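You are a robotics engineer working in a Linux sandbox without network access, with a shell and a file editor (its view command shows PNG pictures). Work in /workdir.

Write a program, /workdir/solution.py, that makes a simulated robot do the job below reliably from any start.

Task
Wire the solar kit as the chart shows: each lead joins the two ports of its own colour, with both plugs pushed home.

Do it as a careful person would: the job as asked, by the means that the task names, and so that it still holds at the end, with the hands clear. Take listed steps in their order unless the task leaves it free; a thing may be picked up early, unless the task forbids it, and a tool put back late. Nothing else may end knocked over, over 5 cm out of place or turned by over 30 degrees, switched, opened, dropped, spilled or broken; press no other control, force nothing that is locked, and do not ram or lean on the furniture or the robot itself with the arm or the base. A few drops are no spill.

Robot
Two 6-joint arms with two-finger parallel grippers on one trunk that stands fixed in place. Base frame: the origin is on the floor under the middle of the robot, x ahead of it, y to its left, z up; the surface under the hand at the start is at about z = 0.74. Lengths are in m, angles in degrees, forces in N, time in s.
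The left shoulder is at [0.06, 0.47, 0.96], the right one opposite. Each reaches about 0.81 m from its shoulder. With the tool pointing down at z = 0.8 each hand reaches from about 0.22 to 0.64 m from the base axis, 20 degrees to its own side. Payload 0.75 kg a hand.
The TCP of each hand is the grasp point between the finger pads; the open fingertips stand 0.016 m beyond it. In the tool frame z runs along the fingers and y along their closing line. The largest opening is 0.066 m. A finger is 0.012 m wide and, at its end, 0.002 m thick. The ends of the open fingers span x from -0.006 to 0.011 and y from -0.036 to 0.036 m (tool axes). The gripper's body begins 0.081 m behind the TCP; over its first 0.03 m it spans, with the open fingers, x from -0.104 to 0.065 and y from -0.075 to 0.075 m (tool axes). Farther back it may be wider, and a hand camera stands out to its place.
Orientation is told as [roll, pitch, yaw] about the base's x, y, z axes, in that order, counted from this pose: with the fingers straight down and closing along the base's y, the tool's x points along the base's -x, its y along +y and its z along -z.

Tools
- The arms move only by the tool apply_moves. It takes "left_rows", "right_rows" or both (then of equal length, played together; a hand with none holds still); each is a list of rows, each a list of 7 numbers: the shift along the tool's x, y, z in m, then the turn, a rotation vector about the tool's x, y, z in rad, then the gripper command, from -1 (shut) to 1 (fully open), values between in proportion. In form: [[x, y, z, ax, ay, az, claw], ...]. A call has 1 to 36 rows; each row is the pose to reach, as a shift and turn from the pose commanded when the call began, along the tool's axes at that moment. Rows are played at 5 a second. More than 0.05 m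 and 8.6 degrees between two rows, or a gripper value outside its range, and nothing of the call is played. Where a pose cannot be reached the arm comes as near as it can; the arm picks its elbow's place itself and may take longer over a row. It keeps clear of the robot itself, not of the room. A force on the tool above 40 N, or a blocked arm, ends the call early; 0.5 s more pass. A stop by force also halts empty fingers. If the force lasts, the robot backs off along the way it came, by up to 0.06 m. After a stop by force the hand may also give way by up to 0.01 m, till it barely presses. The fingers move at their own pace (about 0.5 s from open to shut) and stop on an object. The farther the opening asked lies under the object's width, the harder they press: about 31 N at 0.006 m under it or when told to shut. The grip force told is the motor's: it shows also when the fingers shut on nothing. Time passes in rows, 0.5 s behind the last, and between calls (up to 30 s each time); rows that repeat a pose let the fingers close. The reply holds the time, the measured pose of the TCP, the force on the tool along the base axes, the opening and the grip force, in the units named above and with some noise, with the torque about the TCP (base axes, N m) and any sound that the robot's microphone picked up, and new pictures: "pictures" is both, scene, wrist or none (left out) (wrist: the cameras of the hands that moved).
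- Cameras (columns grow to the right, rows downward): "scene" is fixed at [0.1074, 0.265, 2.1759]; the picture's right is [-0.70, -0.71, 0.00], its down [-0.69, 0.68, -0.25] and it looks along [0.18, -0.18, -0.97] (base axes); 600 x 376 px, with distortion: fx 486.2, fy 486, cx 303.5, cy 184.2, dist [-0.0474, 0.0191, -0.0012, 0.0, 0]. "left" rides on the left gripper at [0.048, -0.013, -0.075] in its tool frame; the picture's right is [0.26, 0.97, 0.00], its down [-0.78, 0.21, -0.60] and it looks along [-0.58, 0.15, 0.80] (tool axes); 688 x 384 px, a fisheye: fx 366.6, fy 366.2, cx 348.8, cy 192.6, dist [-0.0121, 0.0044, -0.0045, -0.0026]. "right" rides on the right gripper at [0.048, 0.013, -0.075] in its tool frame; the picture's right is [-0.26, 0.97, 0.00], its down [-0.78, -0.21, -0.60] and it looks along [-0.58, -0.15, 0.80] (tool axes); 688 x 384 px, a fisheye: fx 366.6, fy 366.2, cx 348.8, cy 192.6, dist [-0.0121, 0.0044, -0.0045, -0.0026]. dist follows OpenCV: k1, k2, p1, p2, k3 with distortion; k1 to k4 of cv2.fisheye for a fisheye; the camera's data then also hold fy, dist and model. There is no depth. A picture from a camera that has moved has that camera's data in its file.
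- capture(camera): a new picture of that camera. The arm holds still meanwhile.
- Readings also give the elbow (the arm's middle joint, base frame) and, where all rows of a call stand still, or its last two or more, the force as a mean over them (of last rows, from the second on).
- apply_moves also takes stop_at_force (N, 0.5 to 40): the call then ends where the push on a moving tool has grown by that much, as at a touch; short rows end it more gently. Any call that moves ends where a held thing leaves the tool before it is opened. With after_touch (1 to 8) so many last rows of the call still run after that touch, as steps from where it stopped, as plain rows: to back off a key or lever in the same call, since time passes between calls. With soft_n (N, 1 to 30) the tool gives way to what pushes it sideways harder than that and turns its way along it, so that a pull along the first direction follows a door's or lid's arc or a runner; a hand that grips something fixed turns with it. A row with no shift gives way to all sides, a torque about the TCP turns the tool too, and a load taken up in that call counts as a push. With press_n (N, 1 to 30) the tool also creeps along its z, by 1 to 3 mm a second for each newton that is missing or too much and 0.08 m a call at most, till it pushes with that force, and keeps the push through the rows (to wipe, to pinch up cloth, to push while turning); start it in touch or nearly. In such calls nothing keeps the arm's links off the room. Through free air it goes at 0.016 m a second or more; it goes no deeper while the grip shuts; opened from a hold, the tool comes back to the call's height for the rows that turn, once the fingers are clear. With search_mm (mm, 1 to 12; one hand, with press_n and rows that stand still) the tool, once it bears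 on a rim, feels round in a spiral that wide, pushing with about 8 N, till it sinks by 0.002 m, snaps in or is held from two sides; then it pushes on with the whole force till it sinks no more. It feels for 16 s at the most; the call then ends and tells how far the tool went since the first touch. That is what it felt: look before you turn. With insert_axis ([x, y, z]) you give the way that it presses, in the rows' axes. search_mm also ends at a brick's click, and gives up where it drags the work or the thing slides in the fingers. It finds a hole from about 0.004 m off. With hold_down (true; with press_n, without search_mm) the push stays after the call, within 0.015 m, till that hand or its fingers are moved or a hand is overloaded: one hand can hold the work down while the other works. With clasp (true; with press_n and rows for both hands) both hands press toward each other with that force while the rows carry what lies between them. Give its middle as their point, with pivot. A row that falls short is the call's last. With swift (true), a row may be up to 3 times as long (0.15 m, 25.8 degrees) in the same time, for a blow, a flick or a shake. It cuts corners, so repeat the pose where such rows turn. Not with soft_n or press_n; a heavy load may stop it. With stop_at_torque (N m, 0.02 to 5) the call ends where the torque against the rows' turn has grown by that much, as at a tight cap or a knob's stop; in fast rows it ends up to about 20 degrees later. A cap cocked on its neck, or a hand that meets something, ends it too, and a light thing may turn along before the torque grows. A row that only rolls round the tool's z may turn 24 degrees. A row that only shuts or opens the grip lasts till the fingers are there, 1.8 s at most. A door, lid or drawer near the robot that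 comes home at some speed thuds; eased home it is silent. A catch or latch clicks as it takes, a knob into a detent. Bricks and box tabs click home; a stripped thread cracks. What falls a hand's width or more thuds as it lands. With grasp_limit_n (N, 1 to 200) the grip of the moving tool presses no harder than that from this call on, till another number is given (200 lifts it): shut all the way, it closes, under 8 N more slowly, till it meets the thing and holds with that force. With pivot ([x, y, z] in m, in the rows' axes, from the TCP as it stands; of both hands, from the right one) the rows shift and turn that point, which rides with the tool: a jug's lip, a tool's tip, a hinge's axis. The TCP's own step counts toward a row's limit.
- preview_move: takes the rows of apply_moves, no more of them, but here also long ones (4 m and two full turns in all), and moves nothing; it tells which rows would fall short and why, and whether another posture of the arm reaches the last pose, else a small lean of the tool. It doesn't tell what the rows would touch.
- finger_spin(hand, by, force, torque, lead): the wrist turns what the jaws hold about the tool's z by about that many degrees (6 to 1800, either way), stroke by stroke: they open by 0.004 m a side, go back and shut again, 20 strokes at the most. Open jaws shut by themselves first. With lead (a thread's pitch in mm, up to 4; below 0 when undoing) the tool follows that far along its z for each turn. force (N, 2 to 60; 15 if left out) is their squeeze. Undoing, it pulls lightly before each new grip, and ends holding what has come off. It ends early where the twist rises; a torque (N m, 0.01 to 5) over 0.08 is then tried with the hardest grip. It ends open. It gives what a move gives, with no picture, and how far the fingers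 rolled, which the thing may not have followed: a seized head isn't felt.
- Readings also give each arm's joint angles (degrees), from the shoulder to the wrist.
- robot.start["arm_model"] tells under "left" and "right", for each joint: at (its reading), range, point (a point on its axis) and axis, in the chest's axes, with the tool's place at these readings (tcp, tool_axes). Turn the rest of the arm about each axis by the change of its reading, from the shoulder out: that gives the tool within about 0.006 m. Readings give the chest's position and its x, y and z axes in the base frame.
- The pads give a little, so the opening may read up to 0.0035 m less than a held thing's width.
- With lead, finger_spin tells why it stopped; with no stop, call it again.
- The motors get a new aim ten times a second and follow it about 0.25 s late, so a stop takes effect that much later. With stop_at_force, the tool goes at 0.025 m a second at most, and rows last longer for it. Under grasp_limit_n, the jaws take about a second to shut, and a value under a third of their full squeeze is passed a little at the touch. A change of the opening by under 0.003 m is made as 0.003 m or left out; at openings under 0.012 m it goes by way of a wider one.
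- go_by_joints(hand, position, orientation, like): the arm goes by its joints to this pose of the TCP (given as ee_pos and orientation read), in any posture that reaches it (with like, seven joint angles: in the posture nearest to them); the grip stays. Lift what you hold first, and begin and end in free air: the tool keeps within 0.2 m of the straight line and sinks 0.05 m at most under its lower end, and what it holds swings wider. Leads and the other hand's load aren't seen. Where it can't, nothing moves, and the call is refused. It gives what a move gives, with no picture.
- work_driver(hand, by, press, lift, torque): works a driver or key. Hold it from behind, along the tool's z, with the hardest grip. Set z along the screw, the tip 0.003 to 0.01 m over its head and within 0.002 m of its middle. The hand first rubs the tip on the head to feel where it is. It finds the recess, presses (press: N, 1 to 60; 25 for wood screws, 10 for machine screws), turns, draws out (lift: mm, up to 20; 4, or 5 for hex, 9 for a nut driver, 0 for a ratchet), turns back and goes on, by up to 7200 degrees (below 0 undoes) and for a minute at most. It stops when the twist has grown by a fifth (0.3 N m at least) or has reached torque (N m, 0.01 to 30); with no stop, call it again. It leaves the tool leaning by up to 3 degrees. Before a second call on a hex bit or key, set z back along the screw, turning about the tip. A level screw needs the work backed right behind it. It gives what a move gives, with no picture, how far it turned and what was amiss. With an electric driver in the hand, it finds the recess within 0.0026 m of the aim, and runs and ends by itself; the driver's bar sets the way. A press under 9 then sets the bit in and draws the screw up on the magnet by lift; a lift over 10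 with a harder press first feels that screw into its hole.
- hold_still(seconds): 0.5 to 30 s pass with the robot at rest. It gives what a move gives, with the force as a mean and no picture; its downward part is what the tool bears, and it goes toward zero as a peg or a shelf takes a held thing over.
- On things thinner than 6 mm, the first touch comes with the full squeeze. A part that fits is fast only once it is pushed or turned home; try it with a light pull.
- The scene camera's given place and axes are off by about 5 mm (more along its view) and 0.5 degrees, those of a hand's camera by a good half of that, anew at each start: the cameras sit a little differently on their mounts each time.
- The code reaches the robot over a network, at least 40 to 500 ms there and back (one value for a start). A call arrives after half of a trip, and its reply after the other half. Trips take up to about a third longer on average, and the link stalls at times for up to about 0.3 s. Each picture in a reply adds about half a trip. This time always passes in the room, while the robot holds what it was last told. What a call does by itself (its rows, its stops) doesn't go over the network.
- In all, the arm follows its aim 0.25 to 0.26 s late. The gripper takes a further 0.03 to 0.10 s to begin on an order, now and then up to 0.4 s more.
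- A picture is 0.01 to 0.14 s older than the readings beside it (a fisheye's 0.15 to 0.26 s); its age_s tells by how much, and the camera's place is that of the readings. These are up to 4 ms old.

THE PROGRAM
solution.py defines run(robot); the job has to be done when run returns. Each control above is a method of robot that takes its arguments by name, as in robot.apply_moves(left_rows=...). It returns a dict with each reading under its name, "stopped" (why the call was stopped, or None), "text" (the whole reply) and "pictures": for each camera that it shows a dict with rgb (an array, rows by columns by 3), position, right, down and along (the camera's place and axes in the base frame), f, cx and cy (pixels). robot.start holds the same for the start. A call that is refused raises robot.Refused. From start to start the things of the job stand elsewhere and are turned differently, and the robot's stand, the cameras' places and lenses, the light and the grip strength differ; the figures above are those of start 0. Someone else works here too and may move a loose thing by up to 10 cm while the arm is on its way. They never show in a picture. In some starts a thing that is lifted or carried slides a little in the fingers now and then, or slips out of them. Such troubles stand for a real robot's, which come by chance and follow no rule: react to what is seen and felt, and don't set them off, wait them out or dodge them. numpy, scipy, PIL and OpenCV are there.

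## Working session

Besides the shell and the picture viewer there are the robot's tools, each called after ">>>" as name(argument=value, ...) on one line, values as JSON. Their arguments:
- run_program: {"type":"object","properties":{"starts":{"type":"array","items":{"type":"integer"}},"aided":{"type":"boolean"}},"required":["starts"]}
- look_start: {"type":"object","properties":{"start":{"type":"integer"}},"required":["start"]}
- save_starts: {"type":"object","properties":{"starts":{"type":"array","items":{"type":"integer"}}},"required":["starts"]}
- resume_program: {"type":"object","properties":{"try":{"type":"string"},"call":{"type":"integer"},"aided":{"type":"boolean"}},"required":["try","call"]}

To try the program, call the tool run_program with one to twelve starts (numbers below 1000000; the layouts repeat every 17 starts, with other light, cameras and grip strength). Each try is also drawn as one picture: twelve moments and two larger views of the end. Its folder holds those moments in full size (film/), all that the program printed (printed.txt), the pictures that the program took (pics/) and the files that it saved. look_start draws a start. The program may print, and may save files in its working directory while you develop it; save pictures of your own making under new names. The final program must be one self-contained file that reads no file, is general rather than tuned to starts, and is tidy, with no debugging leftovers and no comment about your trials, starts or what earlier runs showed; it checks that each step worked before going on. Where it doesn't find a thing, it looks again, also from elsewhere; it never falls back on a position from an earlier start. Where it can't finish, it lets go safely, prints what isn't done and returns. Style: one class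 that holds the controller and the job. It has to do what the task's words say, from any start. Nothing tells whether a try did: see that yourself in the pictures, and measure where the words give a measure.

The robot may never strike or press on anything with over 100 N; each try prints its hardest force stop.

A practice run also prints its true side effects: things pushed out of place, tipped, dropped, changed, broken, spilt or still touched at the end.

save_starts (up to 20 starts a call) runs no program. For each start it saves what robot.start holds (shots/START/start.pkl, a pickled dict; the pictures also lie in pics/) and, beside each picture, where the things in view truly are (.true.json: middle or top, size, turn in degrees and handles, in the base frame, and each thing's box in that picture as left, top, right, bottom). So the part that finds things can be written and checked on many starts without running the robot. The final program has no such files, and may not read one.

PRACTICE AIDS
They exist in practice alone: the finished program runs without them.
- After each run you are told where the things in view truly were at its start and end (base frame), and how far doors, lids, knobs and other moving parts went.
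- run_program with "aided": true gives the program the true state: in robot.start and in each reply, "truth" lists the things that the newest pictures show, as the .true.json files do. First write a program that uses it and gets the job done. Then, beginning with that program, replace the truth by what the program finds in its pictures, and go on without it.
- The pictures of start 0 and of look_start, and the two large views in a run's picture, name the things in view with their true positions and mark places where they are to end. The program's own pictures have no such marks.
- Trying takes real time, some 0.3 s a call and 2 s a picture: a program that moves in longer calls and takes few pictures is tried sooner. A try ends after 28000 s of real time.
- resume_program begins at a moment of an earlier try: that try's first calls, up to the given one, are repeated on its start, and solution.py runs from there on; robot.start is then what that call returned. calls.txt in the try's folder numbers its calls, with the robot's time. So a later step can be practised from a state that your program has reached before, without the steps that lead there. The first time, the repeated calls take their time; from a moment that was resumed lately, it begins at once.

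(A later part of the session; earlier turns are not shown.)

>>> run_program(starts=[0,1,2,4,5,6], aided=true)

```text
start 0: the program ran to its end; ended at 1301 s after 782 calls; force stops 12, the hardest at 46 N; side effects: none; picture: runs/014_start0/film.png
truly, at the start (base frame, m): yellow lead middle [0.363, 0.186, 0.743]; yellow plug middle [0.457, 0.273, 0.747], turned -61.0 degrees; yellow plug middle [0.486, 0.22, 0.747], turned -61.0 degrees; red lead middle [0.307, -0.151, 0.745]; red plug middle [0.422, -0.128, 0.747], turned -94.0 degrees; red plug middle [0.44, -0.184, 0.747], turned -94.0 degrees; white lead middle [0.336, -0.07, 0.744]; white plug middle [0.453, -0.015, 0.747], turned -77.0 degrees; white plug middle [0.464, -0.073, 0.747], turned -79.0 degrees; orange lead middle [0.27, -0.407, 0.743]; orange plug middle [0.39, -0.361, 0.747], turned -82.0 degrees; orange plug middle [0.398, -0.421, 0.747], turned -82.0 degrees; green lead middle [0.305, 0.423, 0.743]; green plug middle [0.432, 0.409, 0.747], turned -110.0 degrees; green plug middle [0.412, 0.353, 0.747], turned -110.0 degrees; blue lead middle [0.292, -0.232, 0.743]
truly, at the end (base frame, m): yellow lead middle [0.415, 0.249, 0.759]; yellow plug middle [0.519, 0.384, 0.782], turned -87.0 degrees; yellow plug middle [0.518, 0.109, 0.781], turned -92.0 degrees; red lead middle [0.427, 0.179, 0.765]; red plug middle [0.519, 0.073, 0.782], turned -93.0 degrees; red plug middle [0.518, 0.276, 0.782], turned -88.0 degrees; white lead middle [0.411, 0.075, 0.769]; white plug middle [0.518, 0.184, 0.782], turned -87.0 degrees; white plug middle [0.518, 0.035, 0.783], turned -88.0 degrees; orange lead middle [0.421, -0.087, 0.76]; orange plug middle [0.519,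 -0.174, 0.782], turned -92.0 degrees; orange plug middle [0.519, 0.0, 0.781], turned -90.0 degrees; green lead middle [0.405, -0.146, 0.764]; green plug middle [0.519, -0.255, 0.782], turned 90.0 degrees; green plug middle [0.518, -0.037, 0.782], turned 92.0 degrees; blue lead middle [0.415, -0.205, 0.756]
wired 14 t 1300 steps 26

start 1: the program ran to its end; ended at 1813 s after 1131 calls; force stops 4, the hardest at 48 N; side effects: none; picture: runs/014_start1/film.png
truly, at the start (base frame, m): yellow lead middle [0.327, 0.25, 0.743]; yellow plug middle [0.455, 0.249, 0.747], turned -104.0 degrees; yellow plug middle [0.44, 0.19, 0.747], turned -104.0 degrees; red lead middle [0.323, -0.188, 0.743]; red plug middle [0.412, -0.097, 0.747], turned -57.0 degrees; red plug middle [0.444, -0.147, 0.747], turned -57.0 degrees; white lead middle [0.362, 0.045, 0.746]; white plug middle [0.486, 0.023, 0.747], turned -113.0 degrees; white plug middle [0.463, -0.033, 0.747], turned -113.0 degrees; orange lead middle [0.294, -0.375, 0.743]; orange plug middle [0.421, -0.37, 0.747], turned -98.0 degrees; orange plug middle [0.411, -0.429, 0.747], turned -102.0 degrees; green lead middle [0.341, 0.4, 0.743]; green plug middle [0.469, 0.414, 0.747], turned -97.0 degrees; green plug middle [0.461, 0.354, 0.747], turned -97.0 degrees; blue lead middle [0.267, -0.282, 0.744]
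truly, at the end (base frame, m): yellow lead middle [0.417, 0.247, 0.76]; yellow plug middle [0.52, 0.385, 0.782], turned -89.0 degrees; yellow plug middle [0.519, 0.109, 0.782], turned -92.0 degrees; red lead middle [0.485, 0.184, 0.78]; red plug middle [0.52, 0.072, 0.782], turned -90.0 degrees; red plug middle [0.519, 0.277, 0.782], turned -86.0 degrees; white lead middle [0.447, 0.094, 0.776]; white plug middle [0.519, 0.185, 0.782], turned -90.0 degrees; white plug middle [0.519, 0.037, 0.781], turned -91.0 degrees; orange lead middle [0.437, -0.123, 0.762]; orange plug middle [0.519, -0.175, 0.781], turned -90.0 degrees; orange plug middle [0.518, 0.0, 0.781], turned -90.0 degrees; green lead middle [0.434, -0.155, 0.776]; green plug middle [0.519, -0.036, 0.782], turned -89.0 degrees; green plug middle [0.519, -0.254, 0.782], turned 160.0 degrees; blue lead middle [0.415, -0.204, 0.756]
wired 14 t 1812 steps 32

start 2: the program ran to its end; ended at 565 s after 384 calls; force stops 2, the hardest at 40 N; side effects: solar blue lead a is still touched; picture: runs/014_start2/film.png
truly, at the start (base frame, m): yellow lead middle [0.34, 0.295, 0.744]; yellow plug middle [0.463, 0.278, 0.747], turned -108.0 degrees; yellow plug middle [0.449, 0.221, 0.747], turned -112.0 degrees; red lead middle [0.306, -0.159, 0.744]; red plug middle [0.429, -0.122, 0.747], turned -86.0 degrees; red plug middle [0.433, -0.182, 0.747], turned -86.0 degrees; white lead middle [0.348, -0.022, 0.743]; white plug middle [0.447, 0.049, 0.747], turned -67.0 degrees; white plug middle [0.461, 0.036, 0.747], turned -54.0 degrees; orange lead middle [0.305, -0.33, 0.743]; orange plug middle [0.431, -0.355, 0.747], turned -115.0 degrees; orange plug middle [0.406, -0.41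, 0.747], turned -115.0 degrees; green lead middle [0.368, 0.384, 0.744]; green plug middle [0.492, 0.423, 0.747], turned -87.0 degrees; green plug middle [0.493, 0.363, 0.747], turned -89.0 degrees; blue lead middle [0.345, -0.208, 0.743]
truly, at the end (base frame, m): yellow lead middle [0.418, 0.245, 0.761]; yellow plug middle [0.519, 0.385, 0.783], turned -90.0 degrees; yellow plug middle [0.519, 0.108, 0.782], turned -89.0 degrees; red lead middle [0.303, -0.133, 0.743]; red plug middle [0.429, -0.122, 0.747], turned -95.0 degrees; red plug middle [0.425, -0.172, 0.747], turned -98.0 degrees; white lead middle [0.339, -0.021, 0.743]; white plug middle [0.442, 0.047, 0.747], turned -67.0 degrees; white plug middle [0.454, 0.031, 0.747], turned -54.0 degrees; orange lead middle [0.305, -0.331, 0.743]; orange plug middle [0.431, -0.356, 0.747], turned -114.0 degrees; orange plug middle [0.406, -0.41, 0.747], turned -115.0 degrees; green lead middle [0.388, 0.308, 0.744]; green plug middle [0.476, 0.41, 0.747], turned -49.0 degrees; green plug middle [0.494, 0.361, 0.747], turned -50.0 degrees; blue lead middle [0.379, -0.237, 0.775]
wired 2 t 564 steps 7

start 4: the program ran to its end; ended at 249 s after 175 calls; force stops 1, the hardest at 40 N; side effects: solar blue lead b is still touched; picture: runs/014_start4/film.png
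truly, at the start (base frame, m): yellow lead middle [0.309, 0.317, 0.743]; yellow plug middle [0.431, 0.279, 0.747], turned -121.0 degrees; yellow plug middle [0.4, 0.226, 0.747], turned -117.0 degrees; red lead middle [0.306, -0.133, 0.743]; red plug middle [0.433, -0.111, 0.747], turned -93.0 degrees; red plug middle [0.429, -0.171, 0.747], turned -93.0 degrees; white lead middle [0.364, -0.045, 0.743]; white plug middle [0.487, -0.007, 0.747], turned -86.0 degrees; white plug middle [0.491, -0.067, 0.747], turned -86.0 degrees; orange lead middle [0.309, -0.296, 0.744]; orange plug middle [0.421, -0.357, 0.747], turned -128.0 degrees; orange plug middle [0.389, -0.393, 0.747], turned -129.0 degrees; green lead middle [0.324, 0.32, 0.745]; green plug middle [0.422, 0.402, 0.747], turned -63.0 degrees; green plug middle [0.453, 0.344, 0.747], turned -68.0 degrees; blue lead middle [0.344, -0.264, 0.743]
truly, at the end (base frame, m): yellow lead middle [0.417, 0.244, 0.761]; yellow plug middle [0.518, 0.385, 0.783], turned -90.0 degrees; yellow plug middle [0.52, 0.108, 0.782], turned -91.0 degrees; red lead middle [0.306, -0.133, 0.743]; red plug middle [0.433, -0.111, 0.747], turned -93.0 degrees; red plug middle [0.429, -0.171, 0.747], turned -93.0 degrees; white lead middle [0.364, -0.045, 0.743]; white plug middle [0.487, -0.007, 0.747], turned -86.0 degrees; white plug middle [0.491, -0.067, 0.747], turned -86.0 degrees; orange lead middle [0.31, -0.294, 0.743]; orange plug middle [0.421, -0.357, 0.747], turned -131.0 degrees; orange plug middle [0.389, -0.393, 0.747], turned -129.0 degrees; green lead middle [0.347, 0.278, 0.744]; green plug middle [0.412, 0.392, 0.747], turned -42.0 degrees; green plug middle [0.454, 0.344, 0.747], turned -46.0 degrees;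 blue lead middle [0.378, -0.193, 0.762]
wired 3 t 248 steps 5

start 5: the program ran to its end; ended at 1665 s after 1091 calls; force stops 19, the hardest at 69 N; side effects: none; picture: runs/014_start5/film.png
truly, at the start (base frame, m): yellow lead middle [0.297, 0.27, 0.744]; yellow plug middle [0.425, 0.283, 0.747], turned -97.0 degrees; yellow plug middle [0.416, 0.224, 0.747], turned -98.0 degrees; red lead middle [0.284, -0.059, 0.744]; red plug middle [0.421, -0.082, 0.747], turned -106.0 degrees; red plug middle [0.38, -0.124, 0.747], turned -108.0 degrees; white lead middle [0.339, -0.029, 0.743]; white plug middle [0.452, 0.028, 0.747], turned -75.0 degrees; white plug middle [0.466, -0.016, 0.747], turned -73.0 degrees; orange lead middle [0.313, -0.403, 0.743]; orange plug middle [0.429, -0.347, 0.747], turned -78.0 degrees; orange plug middle [0.442, -0.406, 0.747], turned -78.0 degrees; green lead middle [0.316, 0.352, 0.743]; green plug middle [0.414, 0.435, 0.747], turned -63.0 degrees; green plug middle [0.441, 0.381, 0.747], turned -63.0 degrees; blue lead middle [0.326, -0.294, 0.743]
truly, at the end (base frame, m): yellow lead middle [0.418, 0.248, 0.759]; yellow plug middle [0.519, 0.385, 0.782], turned -88.0 degrees; yellow plug middle [0.519, 0.109, 0.782], turned -92.0 degrees; red lead middle [0.389, 0.121, 0.76]; red plug middle [0.518, 0.278, 0.782], turned -91.0 degrees; red plug middle [0.375, -0.084, 0.751], turned -177.0 degrees; white lead middle [0.415, 0.063, 0.773]; white plug middle [0.519, 0.184, 0.782], turned -87.0 degrees; white plug middle [0.518, 0.035, 0.781], turned -88.0 degrees; orange lead middle [0.423, -0.092, 0.757]; orange plug middle [0.519, -0.175, 0.781], turned -91.0 degrees; orange plug middle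 [0.519, -0.001, 0.782], turned -88.0 degrees; green lead middle [0.319, -0.305, 0.749]; green plug middle [0.305, -0.156, 0.747], turned -8.0 degrees; green plug middle [0.449, -0.251, 0.754], turned -52.0 degrees; blue lead middle [0.43, -0.201, 0.767]
wired 10 t 1665 steps 30

start 6: the program ran to its end; ended at 1397 s after 855 calls; force stops 5, the hardest at 42 N; side effects: none; picture: runs/014_start6/film.png
truly, at the start (base frame, m): yellow lead middle [0.357, 0.308, 0.743]; yellow plug middle [0.485, 0.304, 0.747], turned -105.0 degrees; yellow plug middle [0.47, 0.246, 0.747], turned -105.0 degrees; red lead middle [0.343, -0.178, 0.743]; red plug middle [0.444, -0.099, 0.747], turned -65.0 degrees; red plug middle [0.469, -0.153, 0.747], turned -65.0 degrees; white lead middle [0.3, 0.018, 0.743]; white plug middle [0.427, 0.036, 0.747], turned -93.0 degrees; white plug middle [0.423, -0.024, 0.747], turned -97.0 degrees; orange lead middle [0.328, -0.415, 0.743]; orange plug middle [0.441, -0.353, 0.747], turned -75.0 degrees; orange plug middle [0.457, -0.411, 0.747], turned -75.0 degrees; green lead middle [0.317, 0.404, 0.743]; green plug middle [0.443, 0.432, 0.747], turned -91.0 degrees; green plug middle [0.442, 0.372, 0.747], turned -91.0 degrees; blue lead middle [0.295, -0.314, 0.743]
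truly, at the end (base frame, m): yellow lead middle [0.417, 0.246, 0.761]; yellow plug middle [0.519, 0.385, 0.782], turned -89.0 degrees; yellow plug middle [0.519, 0.108, 0.782], turned -91.0 degrees; red lead middle [0.404, -0.107, 0.75]; red plug middle [0.491, 0.023, 0.754], turned -73.0 degrees; red plug middle [0.513, -0.14, 0.747], turned -63.0 degrees; white lead middle [0.402, 0.087, 0.764]; white plug middle [0.519, 0.185, 0.782], turned -89.0 degrees; white plug middle [0.518, 0.036, 0.782], turned -89.0 degrees; orange lead middle [0.418, -0.085, 0.759]; orange plug middle [0.52, -0.175, 0.782], turned -91.0 degrees; orange plug middle [0.519, 0.0, 0.781], turned -89.0 degrees; green lead middle [0.384, -0.011, 0.752]; green plug middle [0.515, -0.036, 0.782], turned 91.0 degrees; green plug middle [0.32, -0.125, 0.747], turned -24.0 degrees; blue lead middle [0.421, -0.203, 0.754]
wired 10 t 1396 steps 30
```

```bash
cd /workdir; ls runs/014_start0; for s in 0; do cut -c1-260 runs/014_start$s/log.txt | grep -v "set_fingers\|fit " | head -220; done
```

```text
calls.txt
ck_105.pkl
ck_135.pkl
ck_199.pkl
ck_232.pkl
ck_259.pkl
ck_263.pkl
ck_266.pkl
ck_283.pkl
ck_296.pkl
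ck_321.pkl
ck_348.pkl
ck_377.pkl
ck_390.pkl
ck_415.pkl
ck_441.pkl
ck_455.pkl
ck_485.pkl
ck_501.pkl
ck_53.pkl
ck_531.pkl
ck_581.pkl
ck_606.pkl
ck_626.pkl
ck_675.pkl
ck_717.pkl
ck_78.pkl
film
film.png
log.pkl
log.txt
pics
pics.pkl
printed.txt
solution.py
Fri Jan  1 21:20:08 2027
 42    63 CAL 86 [526.5   0.  782.1] 0.16 yel386/8 red278/8 whi186/3 yel109/5 red73/8 whi37/6 ora1/4 gre-35/3 blu-71/6 pur-107/6 ora-174/4 gre-255/6 blu-337/11 pur-411/8
 44    67   scan l [420.   0.] red(423,-182,-9)0.63/0.00 whi(443,-15,13)1.00/0.00 whi(455,-74,10)1.00/0.00 blu(403,-278,-9)1.00/0.00 blu(411,-219,-8)1.00/0.00 pur(382,74,17)1.00/0.00 pur(366,131,17)1.00/0.11
 46    71   scan l [420. 200.] yel(476,221,28)0.98/0.00 yel(447,273,30)1.00/0.00 gre(401,353,-19)0.91/0.00 gre(413,411,-14)0.58/0.00 pur(382,75,15)0.98/0.00 pur(366,132,13)0.84/0.21
 48    74   scan l [420. 400.] gre(402,353,-19)1.00/0.00 gre(422,410,-18)1.00/0.00
 50    77   scan r [ 420. -200.] red(431,-183,-4)1.00/0.00 red(414,-127,-3)1.00/0.00 ora(382,-360,8)1.00/0.00 ora(389,-420,7)1.00/0.00 blu(411,-219,-9)1.00/0.00 blu(404,-279,-10)0.89/0.00 pur(382,74,15)1.00/0.00
 52    80   scan r [ 420. -400.] red(413,-128,-2)1.00/0.00 red(432,-184,-3)0.98/0.00 ora(390,-421,7)1.00/0.00 ora(382,-361,8)1.00/0.00 blu(411,-219,-6)1.00/0.00 blu(399,-278,-4)0.70/0.00
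 53    80 == ADVANCE yellow 0
 55    84   scan l [461. 247.] yel(476,221,27)0.93/0.00 yel(446,273,29)1.00/0.00 whi(444,-13,13)1.00/0.00 gre(401,353,-19)1.00/0.00 gre(422,409,-20)1.00/0.00
 55    84 PICK left yel(446,273,29)1.00/0.00 lean 44 askew [0. 0. 0.] at -4 worth 20.5
 61    95 INSERT left yellow 386 roll 10 worth 10.5
 74   115      push 15.2(-0.8,-0.7) 11.2(-0.3,-0.9) 9.8(-0.2,-0.5) 7.8(-0.4,-0.7) F7:6.1(0.8,0.3)[13] F12:4.3(1.2,0.2)[20] F16:0.6(1.0,1.0)[20]['heard: snap'] F0:-0.1(0.6,0.7)[8]
 77   118 WIRED yellow
 78   118 == ADVANCE yellow 0
 80   123   scan l [476. 221.] yel(478,228,-18)1.00/0.00 whi(444,-13,13)1.00/0.00 gre(402,353,-19)1.00/0.00 gre(421,409,-20)0.74/0.38
 80   123 PICK left yel(478,228,-18)1.00/0.00 lean 44 askew [0. 0. 0.] at -4 worth 22.0
 86   136 INSERT left yellow 109 roll 0 worth 12.0
101   159      push 15.1(-0.3,0.4) 12.2(0.0,0.4) 9.4(-0.7,0.6) 7.1(0.4,-0.4) F7:5.3(0.9,0.1)[13] F12:3.0(1.0,0.5)[26] F16:2.2(1.3,0.4)[29] F20:-0.9(1.2,0.5)[30] F23:-2.3(-0.0,0.2)[8]['heard: snap', 'stopped in row 3 (left hand): force 40 N '] F0:-2.4(-0.1,0.1)
104   162 WIRED yellow
105   162 == ADVANCE blue 0
108   169   scan r [ 405. -249.] red(432,-183,-3)1.00/0.00 ora(389,-419,8)1.00/0.00 ora(382,-360,8)1.00/0.00 blu(403,-278,-10)1.00/0.00 blu(410,-218,-7)1.00/0.00
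108   169 PICK right blu(410,-218,-7)1.00/0.00 lean 44 askew [0. 0. 0.] at -4 worth 22.0
114   180 INSERT right blue -71 roll 0 worth 12.0
131   206      push 15.6(0.1,0.5) 12.2(0.3,-1.3) 9.7(1.4,0.4) 9.2(1.1,0.9) 9.1(1.1,0.9) 5.6(-0.7,-1.0) F7:3.2(-1.7,-0.0)[14] F12:1.2(-2.4,-0.8)[23] F16:0.3(-2.6,-0.6)[29] F20:-2.2(-2.9,-0.2)[34] F23:-3.9(-1.3,-0.1)[8]['heard: snap', 'stopped in row 3 (right ha
134   210 WIRED blue
135   210 == ADVANCE blue 0
137   213   scan r [ 403. -278.] whi(429,-21,-144)0.57/0.08 ora(381,-361,8)0.95/0.00 ora(389,-420,8)0.98/0.00 blu(408,-274,-40)0.98/0.00
137   213 PICK right blu(408,-274,-40)0.98/0.00 lean 47 askew [0. 0. 0.] at -4 worth 21.6
143   224 INSERT right blue -337 roll 0 worth 12.0
159   248      push 15.2(0.3,-0.0) 12.4(0.4,-1.1) 9.6(-0.1,-0.5) 5.3(0.1,0.3) F7:3.8(-0.5,0.1)[12] F12:2.9(-1.3,-0.2)[22] F16:2.5(-1.5,-0.2)[24] F20:-0.0(-2.0,1.6)[29] F23:-2.0(-1.7,3.0)[38] F26:-3.3(-1.1,2.9)[3]['stopped in row 2 (right hand): force 40 N '] F
162   252      DRAW F-12:17.9(3.4,-14.1)[5]
176   272      push 14.8(-0.6,-0.7) 12.5(0.3,-1.5) 10.3(0.1,-2.0) 10.1(0.3,-1.8) 7.4(0.3,-0.9) F7:7.4(0.0,-1.6)[21] F12:7.1(-0.1,-1.7)[28] F16:7.1(-0.3,-1.7)[33] F0:7.1(0.3,-1.8)[11]
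178   275      DRAW F-12:19.9(5.9,-10.5)[6]
194   297      push 15.0(-1.5,1.7) 12.0(-0.6,1.5) 10.0(-1.0,1.1) 6.9(-0.6,0.6) F7:5.9(-1.3,-0.1)[15] F12:3.8(-1.9,-0.9)[15] F16:2.4(-2.0,-0.6)[23] F20:0.6(-2.1,-0.2)[27] F23:-0.8(-2.0,0.5)[33] F26:-1.5(-1.3,0.4)[2]['stopped in row 2 (right hand): force 40 N ']
198   301 STARTED blue
199   301 == ADVANCE blue 0
199   301 AGAIN blue
209   316      push F7:-0.4(0.1,0.2)[21] F12:-1.5(0.2,0.1)[27] F16:-1.9(0.0,-0.1)[35] F0:-1.7(0.8,-0.1)[11]
213   322      DRAW F-12:-1.1(1.2,-0.3)[17] F-20:1.7(1.2,-1.7)[21] F-27:31.4(15.9,-24.0)[4]['heard: pop']
213   322 INSERT right blue -337 roll -10 worth 10.5
228   344      push 14.8(-0.3,3.5) 10.9(0.6,3.0) 9.4(0.4,1.3) 8.9(0.1,0.9) 7.3(0.6,-0.9) F7:4.5(-0.7,-0.1)[15] F12:1.9(-1.7,-0.3)[21] F16:-1.1(-1.8,-0.2)[23] F20:-3.0(-1.7,-0.4)[34]['heard: snap'] F0:-3.0(-1.2,-0.6)[10]
231   347 WIRED blue
232   347 == ADVANCE white 0
234   353   scan r [442. -47.] red(413,-127,-4)0.75/0.43 red(427,-182,-6)0.74/0.00 whi(455,-73,10)1.00/0.00 whi(444,-14,13)1.00/0.00
234   353 PICK left whi(444,-14,13)1.00/0.00 lean 44 askew [ 0.  0. -9.] at -4 worth 17.7
241   368 INSERT left white 186 roll 0 worth 12.0
255   391      push 15.5(-0.3,-0.2) 12.2(0.0,-1.1) 9.5(0.1,0.1) 7.6(-0.9,-0.6) F7:5.1(0.4,0.6)[11] F12:3.8(0.7,0.8)[17] F16:1.1(0.9,1.7)[22] F20:-0.9(1.2,1.6)[33]['heard: snap'] F0:-0.6(0.1,1.1)[5]
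258   394 WIRED white
259   394 == ADVANCE white 0
262   402   scan r [455. -73.] red(422,-171,-50)1.00/0.00 red(416,-103,-67)0.83/0.31 whi(495,-78,-26)0.87/0.36
the white plug lies too near the kit
263   402 == ADVANCE white 1
265   405   scan r [495. -78.] red(422,-172,-50)0.93/0.00 red(416,-103,-67)0.86/0.34 whi(495,-78,-26)0.81/0.39
the white plug lies too near the kit
266   405 == ADVANCE white 2
266   405 FREE white
276   425      DRAW F-12:1.3(-1.1,-0.6)[12] F-20:40.9(-32.7,-17.8)[4]['heard: pop']
277   432 TOW left 530 [371.  527.5 868.5] -0
277   432 INSERT left white 186 roll 0 worth 12.0
the white plug sits badly in the fingers
283   445 == ADVANCE white 3
285   449   scan l [417. 166.] red(371,-0,-74)1.00/0.00 red(397,41,-87)0.93/0.00 whi(400,151,-41)1.00/0.57 whi(396,183,-49)0.86/0.23 gre(401,353,-19)0.82/0.27 pur(368,131,37)0.98/0.32 pur(360,148,24)1.00/0.28
285   449 PICK left whi(400,151,-41)1.00/0.57 lean 44 askew [0. 0. 9.] at -4 worth 18.4
291   462 INSERT left white 37 roll 0 worth 12.0
292   464      travel l P[402. 165. 826.] miss[  34.6 -127.7  -26.9] F[10. -8. -3.] op 13.3 ['stopped in row 6 (left hand): force 43 N ']
the left hand was stopped on its way
293   466      give_up l P[399. 164. 823.] miss[-58.8   0.9 -56.3] F[10. -8. -6.] op 13.3 ['stopped in row 5 (left hand): force 44 N ']
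296   469 == ADVANCE white 4
298   474   scan l [398. 174.] red(368,6,-68)1.00/0.00 whi(405,145,-38)1.00/0.13 whi(418,197,-43)1.00/0.43 pur(366,130,35)0.93/0.29 pur(358,148,23)0.98/0.28
298   474 PICK left whi(405,145,-38)1.00/0.13 lean 44 askew [0. 0. 0.] at -4 worth 18.7
304   487 INSERT left white 37 roll 0 worth 12.0
317   508      push 17.0(0.3,-0.6) 12.2(0.9,0.0) 8.8(0.7,0.2) 7.3(-1.6,-0.7) F7:6.9(-1.2,-0.6)[25] F12:2.8(0.8,0.1)[29] F16:-1.8(1.1,0.5)[31]['heard: snap'] F0:-1.5(-0.2,-0.2)[12]
320   512 WIRED white
321   512 == ADVANCE white 0
323   516   scan l [418. 197.] red(366,2,-57)1.00/0.00 red(408,32,-74)0.87/0.00 whi(477,201,-20)0.98/0.00 pur(364,131,39)0.90/0.35 pur(356,148,22)0.90/0.28
323   516 PICK left whi(477,201,-20)0.98/0.00 lean 47 askew [0. 0. 0.] at -4 worth 21.6
329   528 INSERT left white 186 roll 0 worth 12.0
344   550      push 15.3(0.3,-0.2) 12.4(-0.2,-1.8) 9.7(1.0,-2.8) 8.9(1.1,-2.3) 8.7(1.0,-2.0) 7.9(-0.0,-1.0) F7:4.9(0.7,0.7)[10] F12:2.5(1.0,0.7)[20] F16:-0.0(1.4,0.8)[21]['heard: snap'] F0:-0.4(0.2,0.3)[4]
347   553 WIRED white
348   553 == ADVANCE orange 0
350   556   scan r [ 385. -390.] ora(389,-420,7)0.98/0.00 ora(381,-361,8)1.00/0.00
350   556 PICK right ora(381,-361,8)1.00/0.00 lean 35 askew [ 0.  0. -9.] at -4 worth 14.1
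356   568 INSERT right orange -174 roll -20 worth 9.0
372   596      push 15.9(-0.7,-0.6) 12.4(0.3,0.1) 9.4(0.9,0.1) 7.3(1.5,-0.0) F7:6.2(0.7,-0.2)[22] F12:3.5(-0.7,-0.9)[24] F16:2.3(-0.7,-0.9)[32] F20:0.9(-1.2,-0.3)[37] F23:0.0(0.0,0.5)[9]['stopped in row 3 (right hand): force 40 N '] F0:0.0(0.1,0.6)[6]
376   599 STARTED orange
377   599 == ADVANCE orange 0
377   599 AGAIN orange
386   614      push F7:1.5(0.3,-0.2)[27] F12:0.6(-0.0,-0.1)[29]['heard: snap'] F0:0.6(0.4,-0.1)[18]
389   617 WIRED orange
390   617 == ADVANCE orange 0
392   621   scan r [ 389. -420.] ora(396,-411,-58)1.00/0.02
392   621 PICK right ora(396,-411,-58)1.00/0.02 lean 44 askew [0. 0. 0.] at -4 worth 20.5
398   632 INSERT right orange 1 roll 10 worth 10.5
411   656      push 15.4(-0.0,-1.2) 12.4(1.1,-0.1) 10.3(0.8,0.2) 7.0(0.5,-0.7) F7:4.3(-0.1,0.5)[21] F12:1.6(-0.8,0.0)[28] F16:-2.5(-1.2,0.2)[30]['heard: snap'] F0:-2.2(0.2,-0.0)[14]
414   660 WIRED orange
415   660 == ADVANCE red 0
417   664   scan r [387.  17.] red(372,-5,-54)1.00/0.00 red(412,29,-75)0.88/0.15 pur(354,144,21)1.00/0.13 pur(369,125,34)1.00/0.05
417   664 PICK left red(372,-5,-54)1.00/0.00 lean 47 askew [0. 0. 9.] at -4 worth 14.9
424   680 INSERT left red 279 roll 0 worth 12.0
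437   701      push 16.3(0.7,-0.2) 12.0(0.4,-0.5) 9.5(-0.3,-0.0) 6.7(-0.5,-1.1) F7:4.2(0.5,-0.3)[12] F12:2.5(0.9,-0.1)[21] F16:-0.7(0.9,0.1)[23]['heard: snap'] F0:-0.9(0.2,-0.0)[7]
440   704 WIRED red
441   704 == ADVANCE red 0
443   710   scan l [412.  29.] red(410,31,-72)0.90/0.11 pur(366,124,36)1.00/0.18 pur(352,143,21)1.00/0.27
443   710 PICK left red(410,31,-72)0.90/0.11 lean 44 askew [0. 0. 0.] at -4 worth 21.8
449   724 INSERT left red 73 roll 0 worth 12.0
the red plug sits badly in the fingers
455   737 == ADVANCE red 1
457   741   scan l [398.  77.] red(390,74,-67)0.83/0.32 pur(354,141,24)0.84/0.37 pur(368,121,31)0.92/0.34
457   741 PICK left red(390,74,-67)0.83/0.32 lean 44 askew [0. 0. 0.] at -4 worth 22.0
463   754 INSERT left red 73 roll 0 worth 12.0
479   783      push 15.8(0.5,0.4) 12.4(0.2,-1.1) 10.1(-0.8,-1.1) 9.8(-1.4,-0.5) 9.1(-1.5,0.0) 7.0(0.5,-0.3) F7:4.2(3.4,-1.7)[12] F12:2.5(3.5,-1.5)[17] F16:1.5(4.0,-1.5)[26] F20:-1.2(4.0,-1.0)[24]['heard: snap'] F0:-1.3(2.5,-1.4)[4]
484   788 WIRED red
485   788 == ADVANCE purple 0
487   793   scan l [361. 131.] pur(368,121,29)1.00/0.02 pur(354,141,22)1.00/0.01
487   793 PICK right pur(368,121,29)1.00/0.02 lean 44 askew [0. 0. 0.] at -4 worth 18.2
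495   815 TOW right -507 [ 372.9 -505.5  867.8] -30
495   815 INSERT right purple -410 roll -10 worth 10.5
the purple plug sits badly in the fingers
501   825 == ADVANCE purple 1
503   830   scan r [ 396. -409.] pur(465,-443,8)0.95/0.02
505   832   scan r [ 465. -443.] pur(466,-443,7)1.00/0.00
507   836   scan r [ 360. -114.] pur(372,-101,70)0.98/0.24
507   836 PICK right pur(372,-101,70)0.98/0.24 lean 40 askew [0. 0. 0.] at -4 worth 19.7
513   848 INSERT right purple -107 roll 0 worth 12.0
527   874      push 15.5(-0.0,0.3) 12.6(-0.0,0.3) 9.8(0.1,0.2) 7.3(0.4,-1.1) F7:5.2(0.2,-0.2)[20] F12:3.2(-0.4,-0.3)[28] F16:2.2(-0.8,-0.5)[34] F20:-2.0(-0.9,-0.1)[31]['heard: snap'] F0:-1.9(0.3,-0.7)[11]
530   878 WIRED purple
531   878 == ADVANCE purple 0
533   882   scan r [ 466. -443.] pur(447,-406,-1)1.00/0.00
533   882 PICK right pur(447,-406,-1)1.00/0.00 lean 40 askew [ 0.  0. -9.] at -4 worth 14.3
539   894 INSERT right purple -410 roll -10 worth 9.6
554   916      push 16.4(0.5,-0.4) 12.8(1.1,-0.9) 10.2(-0.6,-1.4) 9.7(-1.3,-0.9) 8.9(-0.8,-0.7) 7.0(0.8,0.8) F7:4.6(0.7,2.4)[13] F12:4.2(0.5,2.1)[31] F16:3.8(0.3,1.3)[36] F0:4.0(1.1,0.7)[7]
556   919      DRAW F-12:16.1(4.2,-10.0)[4]
572   942      push 15.6(-0.0,-0.0) 11.9(-0.5,0.7) 9.2(-0.6,0.1) 6.1(0.0,-0.2) F7:4.5(-0.3,-0.5)[14] F12:4.3(-0.4,-0.5)[25] F16:3.4(-0.5,-1.2)[29] F20:3.0(-0.7,-1.6)[35] F23:2.1(-0.9,-1.6)[36] F26:-5.6(-1.2,3.7)[25] F0:-5.7(-1.3,0.9)[3]
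575   947      DRAW F-12:38.8(13.1,-6.5)[2]['stopped in row 12 (right hand): force 46 N ']
the purple plug sits badly in the fingers
581   957 == ADVANCE purple 1
583   960   scan r [ 378. -413.] pur(377,-408,-18)0.98/0.00
583   960 PICK right pur(377,-408,-18)0.98/0.00 lean 40 askew [ 0.  0. -9.] at -4 worth 14.3
589   971 INSERT right purple -410 roll -10 worth 9.6
602   992      push 15.0(-0.3,0.7) 11.4(-0.2,-0.4) 9.0(-0.1,-0.1) 5.8(0.6,-0.1) F7:3.4(0.7,0.9)[14] F12:0.2(0.7,1.0)[18] F16:-2.2(0.3,0.7)[28]['heard: snap'] F0:-2.4(0.7,0.2)[10]
605   995 WIRED purple
606   995 == ADVANCE green 0
608   998   scan l [411. 381.] gre(420,410,-18)1.00/0.00 gre(401,353,-20)0.78/0.17
611  1008   scan l [390. -15.] 
611  1008 PICK left gre(420,410,-18)1.00/0.00 lean 35 askew [ 0.  0. -9.] at -4 worth 3.7
619  1030 TOW left -200 [ 329.5 -175.2  861.8] -60
619  1030 LAY left [380. -45.] 0
626  1040 == ADVANCE green 0
628  1044   scan l [380. -45.] gre(378,-52,-39)0.95/0.00
630  1048   scan l [381. 208.] gre(378,-50,-42)0.98/0.00 gre(391,242,56)1.00/0.00
630  1048 PICK right gre(378,-52,-39)0.95/0.00 lean 44 askew [0. 0. 0.] at -4 worth 21.4
638  1067 TOW right -435 [ 371.7 -436.1  869.6] -30
638  1067 INSERT right green -254 roll 0 worth 12.0
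653  1089      push 15.8(-0.3,-0.4) 11.7(0.7,0.6) 10.4(0.1,-0.1) 6.2(0.8,0.6) F7:4.6(0.5,0.5)[16] F12:4.0(-0.4,0.1)[26] F16:1.8(-0.9,0.3)[23] F20:-0.0(-1.0,1.2)[35] F23:-2.0(0.1,1.7)[5]['stopped in row 2 (right hand): force 40 N '] F0:-2.1(0.2,1.7)[5]
656  1093      DRAW F-12:19.5(15.6,-8.7)[5]
671  1114      push 15.9(-0.6,-1.2) 11.7(-1.1,0.6) 9.2(-0.8,-0.3) 6.1(-1.2,-0.7) F7:3.9(-1.6,0.7)[14] F12:2.9(-1.5,-0.0)[23] F16:0.6(-2.0,-0.2)[22] F20:-2.1(-2.2,-0.3)[29] F23:-3.2(-2.3,-0.3)[35]['heard: snap'] F0:-3.1(-1.2,-0.6)[9]
674  1118 WIRED green
675  1118 == ADVANCE green 0
677  1123   scan r [382. -41.] 
679  1126   scan r [420.   0.] 
681  1129   scan r [ 420. -120.] 
684  1136   scan l [420. 120.] 
686  1140   scan l [382. -41.] gre(263,-99,87)0.97/0.00
689  1144   scan l [263. -99.] gre(263,-100,87)0.98/0.00
689  1144 PICK right gre(263,-100,87)0.98/0.00 lean 44 askew [0. 0. 9.] at -4 worth 18.4
696  1161 INSERT right green -35 roll 0 worth 12.0
712  1189      push 16.2(0.5,-0.4) 12.2(2.8,-0.0) 9.6(1.5,0.2) 8.4(0.6,-0.0) 6.7(0.1,-0.5) F7:3.6(-2.1,0.0)[22] F12:1.4(-2.8,-0.5)[19] F16:-0.2(-2.9,-0.3)[32] F20:-2.0(-2.8,-0.1)[32] F23:-2.6(-1.2,-0.1)[10]['stopped in row 3 (right hand): force 40 N '] F0:-2.6
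716  1193 STARTED green
717  1193 == ADVANCE green 0
717  1193 AGAIN green
728  1210      push F7:0.4(0.4,-0.1)[27] F12:-0.9(-0.2,0.1)[31] F16:-1.2(-0.5,0.1)[28] F20:-0.9(0.4,-0.3)[10]['stopped in row 3 (right hand): force 40 N '] F0:-0.9(0.4,-0.3)[14]
734  1222      DRAW F-12:-0.7(1.4,-0.3)[17] F-20:2.0(1.9,-2.0)[26] F-27:3.7(1.3,-3.1)[30] F-33:9.3(-5.0,-18.8)[1]['heard: pop', 'stopped in row 3 (right hand): force 40 N '] F-39:55.9(9.7,-36.5)[16]
734  1222 INSERT right green -35 roll 0 worth 12.0
747  1243      push 16.7(0.4,0.5) 13.5(0.3,-0.2) 10.7(0.8,0.4) 5.8(-0.1,0.6) F7:4.1(-0.8,-0.8)[14] F12:1.6(-1.7,-1.5)[27] F16:-2.0(-2.0,-1.3)[30]['heard: snap'] F0:-1.8(-0.9,-1.7)[15]
750  1246 WIRED green
All leads are wired.
781  1300 CAL 102 [525.6   0.  782.1] 0.21 yel386/8 red279/8 whi186/3 yel109/5 red73/9 whi37/8 ora1/6 gre-35/4 blu-71/7 pur-107/6 ora-174/8 gre-254/9 blu-336/12 pur-410/9
Fri Jan  1 21:56:31 2027 cpu 64 wired 14
```

```bash
cd /workdir && sed -n '/^194 /,/^213 /p;/^712 /,/^734 /p' runs/014_start0/log.txt | cut -c1-420; echo; grep -n -B3 "sits badly" runs/014_start*/log.txt | grep fit | cut -c1-200
```

```text
194   297      push 15.0(-1.5,1.7) 12.0(-0.6,1.5) 10.0(-1.0,1.1) 6.9(-0.6,0.6) F7:5.9(-1.3,-0.1)[15] F12:3.8(-1.9,-0.9)[15] F16:2.4(-2.0,-0.6)[23] F20:0.6(-2.1,-0.2)[27] F23:-0.8(-2.0,0.5)[33] F26:-1.5(-1.3,0.4)[2]['stopped in row 2 (right hand): force 40 N '] F0:-1.7(-1.3,0.3)[16]
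195            fit measure_hold blue 0.81 [-0.1 -0.3  1. ] [ 0.4  2.8 -0.1] true[ 5. -0.  0.] yaw+3 tilt85
196   299      set_fingers r P[ 510. -332.  795.] miss[ 0.5 -2.9  0.5] F[-8. -1.  5.] op 24.7 
198            fit check blue 0.67 [ 2.4 -0.5  0.4] [ 0.6 -0.1 -0.4] true[ 4. -0.  0.] yaw+1 tilt87
198   301 STARTED blue
199   301 == ADVANCE blue 0
199   301 AGAIN blue
201            fit check blue 0.65 [ 2.2 -1.1  0.4] [ 1.2  0.3 -0. ] true[4. 1. 0.] yaw+1 tilt87
205   310      set_fingers r P[ 508. -334.  794.] miss[-0.2 -0.2  0. ] F[-7. -3.  6.] op 13.0 ['heard: snap']
209   316      push F7:-0.4(0.1,0.2)[21] F12:-1.5(0.2,0.1)[27] F16:-1.9(0.0,-0.1)[35] F0:-1.7(0.8,-0.1)[11]
213   322      DRAW F-12:-1.1(1.2,-0.3)[17] F-20:1.7(1.2,-1.7)[21] F-27:31.4(15.9,-24.0)[4]['heard: pop']
712  1189      push 16.2(0.5,-0.4) 12.2(2.8,-0.0) 9.6(1.5,0.2) 8.4(0.6,-0.0) 6.7(0.1,-0.5) F7:3.6(-2.1,0.0)[22] F12:1.4(-2.8,-0.5)[19] F16:-0.2(-2.9,-0.3)[32] F20:-2.0(-2.8,-0.1)[32] F23:-2.6(-1.2,-0.1)[10]['stopped in row 3 (right hand): force 40 N '] F0:-2.6(-1.2,-0.1)[14]
713            fit measure_hold green 0.79 [-2.4  0.5  0.6] [-0.1  2.9  0.8] true[ 7. -2.  0.] yaw+1 tilt86
714  1191      set_fingers r P[511. -35. 797.] miss[-1.2 -0.2 -0.9] F[-2. -3.  2.] op 24.7 
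716            fit check green 0.85 [ 0.  -0.4  0.2] [0.9 0.2 0.9] true[ 7. -2.  1.] yaw+1 tilt87
716  1193 STARTED green
717  1193 == ADVANCE green 0
717  1193 AGAIN green
719            fit check green 0.95 [-0.7 -0.4  0.2] [1.8 0.2 0.9] true[ 8. -2.  1.] yaw+1 tilt87
723  1202      set_fingers r P[506. -34. 794.] miss[ 0.4 -1.   0.4] F[ -8. -10.   5.] op 13.0 ['heard: snap']
728  1210      push F7:0.4(0.4,-0.1)[27] F12:-0.9(-0.2,0.1)[31] F16:-1.2(-0.5,0.1)[28] F20:-0.9(0.4,-0.3)[10]['stopped in row 3 (right hand): force 40 N '] F0:-0.9(0.4,-0.3)[14]
734  1222      DRAW F-12:-0.7(1.4,-0.3)[17] F-20:2.0(1.9,-2.0)[26] F-27:3.7(1.3,-3.1)[30] F-33:9.3(-5.0,-18.8)[1]['heard: pop', 'stopped in row 3 (right hand): force 40 N '] F-39:55.9(9.7,-36.5)[16]

runs/014_start0/log.txt-96-279            fit measure_hold white 0.86 [ 0.1 -0.1  0.5] [-0.6 -7.4 -0.4] true[11. -1.  0.] yaw-0 tilt99
runs/014_start0/log.txt-179-451            fit measure_hold red 0.84 [13.   1.  -8.4] [ 1.1 12.5  2.9] true[ 7. -3.  2.] yaw-5 tilt77
runs/014_start0/log.txt-201-497            fit measure_hold purple 0.77 [ 4.5 -0.3  5.3] [-0.4 -7.  -2.1] 
runs/014_start0/log.txt-228-573            fit measure_hold purple 0.78 [-8.3  0.8  0.4] [ -1.8 -42.3   0.1] 
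runs/014_start0/log.txt-230-577            fit measure_hold purple 0.96 [ 1.  -0.4 -2.3] [ 0.7 -6.8 -0.2] 
runs/014_start1/log.txt-158-397            fit measure_hold red 0.79 [1.7 0.7 0.3] [-0.6 -7.8 -0.5] true[-4.  1. -0.] yaw+0 tilt98
runs/014_start1/log.txt-188-457            fit measure_hold red 0.87 [-0.3  1.  -0. ] [ 0.1 -3.4  0.9] true[-5.  1.  1.] yaw-89 tilt93
runs/014_start1/log.txt-253-598            fit measure_hold green 0.92 [-3.2 -1.1  1.1] [ -1.2 -11.6  -1.6] true[-5.  1.  1.] yaw+0 tilt103
runs/014_start1/log.txt-289-722            fit measure_hold green 0.80 [-1.9 -1.2  1.3] [ -0.3 -11.2  -1.2] true[-5.  1.  0.] yaw+0 tilt101
runs/014_start2/log.txt-78-250            fit measure_hold blue 0.74 [ 2.8 -0.6 -0.2] [ 0.2  1.3 -0.2] 
runs/014_start5/log.txt-36- 92            fit measure_hold blue 0.82 [-8.9 -1.7 -2.6] [ 0.4 19.4 -1. ] 
runs/014_start5/log.txt-46-108            fit measure_hold blue 0.85 [-10.3  -1.9  -2.3] [ 0.6 20.4 -1.6] true[-6. -1.  7.] yaw+1 tilt96
runs/014_start5/log.txt-339-867            fit measure_hold purple 0.79 [-1.3  0.1  1.6] [-0.8 -8.3  0.9] 
runs/014_start5/log.txt-341-872            fit measure_hold purple 0.92 [ 1.1  0.2 -0.2] [-0.1 -4.1 -1.6] 
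runs/014_start5/log.txt-377-983            fit measure_hold purple 0.80 [ 7.6 -0.3 -3.5] [-0.1 20.6 -2.1] 
runs/014_start5/log.txt-410-1087            fit measure_hold green 0.78 [-0.9 -0.2 -0.4] [ 1.1 11.6 -0.2] true[-9. -2.  2.] yaw+8 tilt99
runs/014_start6/log.txt-202-489            fit measure_hold purple 0.76 [-3.9  0.8  4.2] [  0.1 -20.8   2.6] 
runs/014_start6/log.txt-204-493            fit measure_hold purple 0.77 [-8.6 -1.3 -2.1] [ 0.8 21.2  0.1] 
runs/014_start6/log.txt-239-601            fit measure_hold purple 0.75 [-0.2  0.8  4.8] [ -1.  -25.4   3.9] 
runs/014_start6/log.txt-288-716            fit measure_hold green 0.87 [-6.1  1.4  6.6] [ -0.5 -36.8   0.9] true[ 4.  3. -0.] yaw-8 tilt125
runs/014_start6/log.txt-290-720            fit measure_hold green 0.88 [-0.6  0.2  0.3] [-0.2  0.9 -0.9] true[5. 3. 2.] yaw+0 tilt90
runs/014_start6/log.txt-313-758            fit measure_hold green 0.77 [-2.2 -1.4  3.2] [ 0.  -8.  -0.9] true[4. 4. 1.] yaw+2 tilt97
runs/014_start6/log.txt-326-780            fit measure_hold green 0.71 [ 0.4 -0.2  2.3] [ 0.1 -6.7  2.8] true[ 6.  2. -1.] yaw-2 tilt94
```

```bash
cd /workdir && tail -32 runs/014_start2/log.txt | cut -c1-300; echo; tail -32 runs/014_start4/log.txt | cut -c1-300
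```

```text
    self.insert(grip.hand, port)
    ~~~~~~~~~~~^^^^^^^^^^^^^^^^^
  File "solution.py", line 1316, in g
    r=f(w,*a,**k)
  File "solution.py", line 1090, in insert
    if snapped or self.is_started(hand, port):
                  ~~~~~~~~~~~~~~~^^^^^^^^^^^^
  File "solution.py", line 1058, in is_started
    self.measure_hold(hand)
    ~~~~~~~~~~~~~~~~~^^^^^^
  File "solution.py", line 952, in measure_hold
    plug = best_fit(view, held.colour, self.held_pose(hand), DOUBT_HELD, slid, DOUBT_HELD)
  File "solution.py", line 1350, in g
    r=f(view,colour,guess,doubt,*a,**k); caller=_sys._getframe(1).f_code.co_name
  File "solution.py", line 404, in best_fit
    other = max((fit_plug(view, colour, guess, wider) for guess in others),
                key=lambda plug: plug.score)
  File "solution.py", line 404, in <genexpr>
    other = max((fit_plug(view, colour, guess, wider) for guess in others),
                 ~~~~~~~~^^^^^^^^^^^^^^^^^^^^^^^^^^^^
  File "solution.py", line 1350, in g
    r=f(view,colour,guess,doubt,*a,**k); caller=_sys._getframe(1).f_code.co_name
  File "solution.py", line 382, in fit_plug
    fall = -7.5 * ndimage.gaussian_filter1d(sample(image, pixels), 3, order=1, mode="nearest")
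                                            ~~~~~~^^^^^^^^^^^^^^^
  File "solution.py", line 259, in sample
    values = cv2.remap(image, flat[..., 0], flat[..., 1], cv2.INTER_LINEAR)
cv2.error: OpenCV(4.12.0) /io/opencv/modules/imgproc/src/imgwarp.cpp:1703: error: (-215:Assertion failed) !_map1.empty() in function 'remap'


383   564 CAL 106 [533.2   0.  776.5] -0.12 yel380/5 red272/4 whi180/2 yel103/5 red66/13 whi30/11 ora-6/10 gre-42/4 blu-78/4 pur-114/3 ora-181/14 gre-261/11 blu-343/13 pur-416/7
Fri Jan  1 21:36:55 2027 cpu 32 wired 2

  File "solution.py", line 1316, in g
    r=f(w,*a,**k)
  File "solution.py", line 1224, in advance
    self.insert(grip.hand, port)
    ~~~~~~~~~~~^^^^^^^^^^^^^^^^^
  File "solution.py", line 1316, in g
    r=f(w,*a,**k)
  File "solution.py", line 1082, in insert
    self.measure_hold(hand, at_ports=True)
    ~~~~~~~~~~~~~~~~~^^^^^^^^^^^^^^^^^^^^^
  File "solution.py", line 952, in measure_hold
    plug = best_fit(view, held.colour, self.held_pose(hand), DOUBT_HELD, slid, DOUBT_HELD)
  File "solution.py", line 1350, in g
    r=f(view,colour,guess,doubt,*a,**k); caller=_sys._getframe(1).f_code.co_name
  File "solution.py", line 404, in best_fit
    other = max((fit_plug(view, colour, guess, wider) for guess in others),
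                key=lambda plug: plug.score)
  File "solution.py", line 404, in <genexpr>
    other = max((fit_plug(view, colour, guess, wider) for guess in others),
                 ~~~~~~~~^^^^^^^^^^^^^^^^^^^^^^^^^^^^
  File "solution.py", line 1350, in g
    r=f(view,colour,guess,doubt,*a,**k); caller=_sys._getframe(1).f_code.co_name
  File "solution.py", line 382, in fit_plug
    fall = -7.5 * ndimage.gaussian_filter1d(sample(image, pixels), 3, order=1, mode="nearest")
                                            ~~~~~~^^^^^^^^^^^^^^^
  File "solution.py", line 259, in sample
    values = cv2.remap(image, flat[..., 0], flat[..., 1], cv2.INTER_LINEAR)
cv2.error: OpenCV(4.12.0) /io/opencv/modules/imgproc/src/imgwarp.cpp:1703: error: (-215:Assertion failed) !_map1.empty() in function 'remap'


174   248 CAL 100 [543.4   0.  782.9] 0.49 yel389/9 red281/9 whi189/6 yel113/8 red77/9 whi41/5 ora5/3 gre-31/4 blu-67/7 pur-102/9 ora-170/5 gre-250/6 blu-332/12 pur-407/8
Fri Jan  1 21:26:42 2027 cpu 23 wired 3
```

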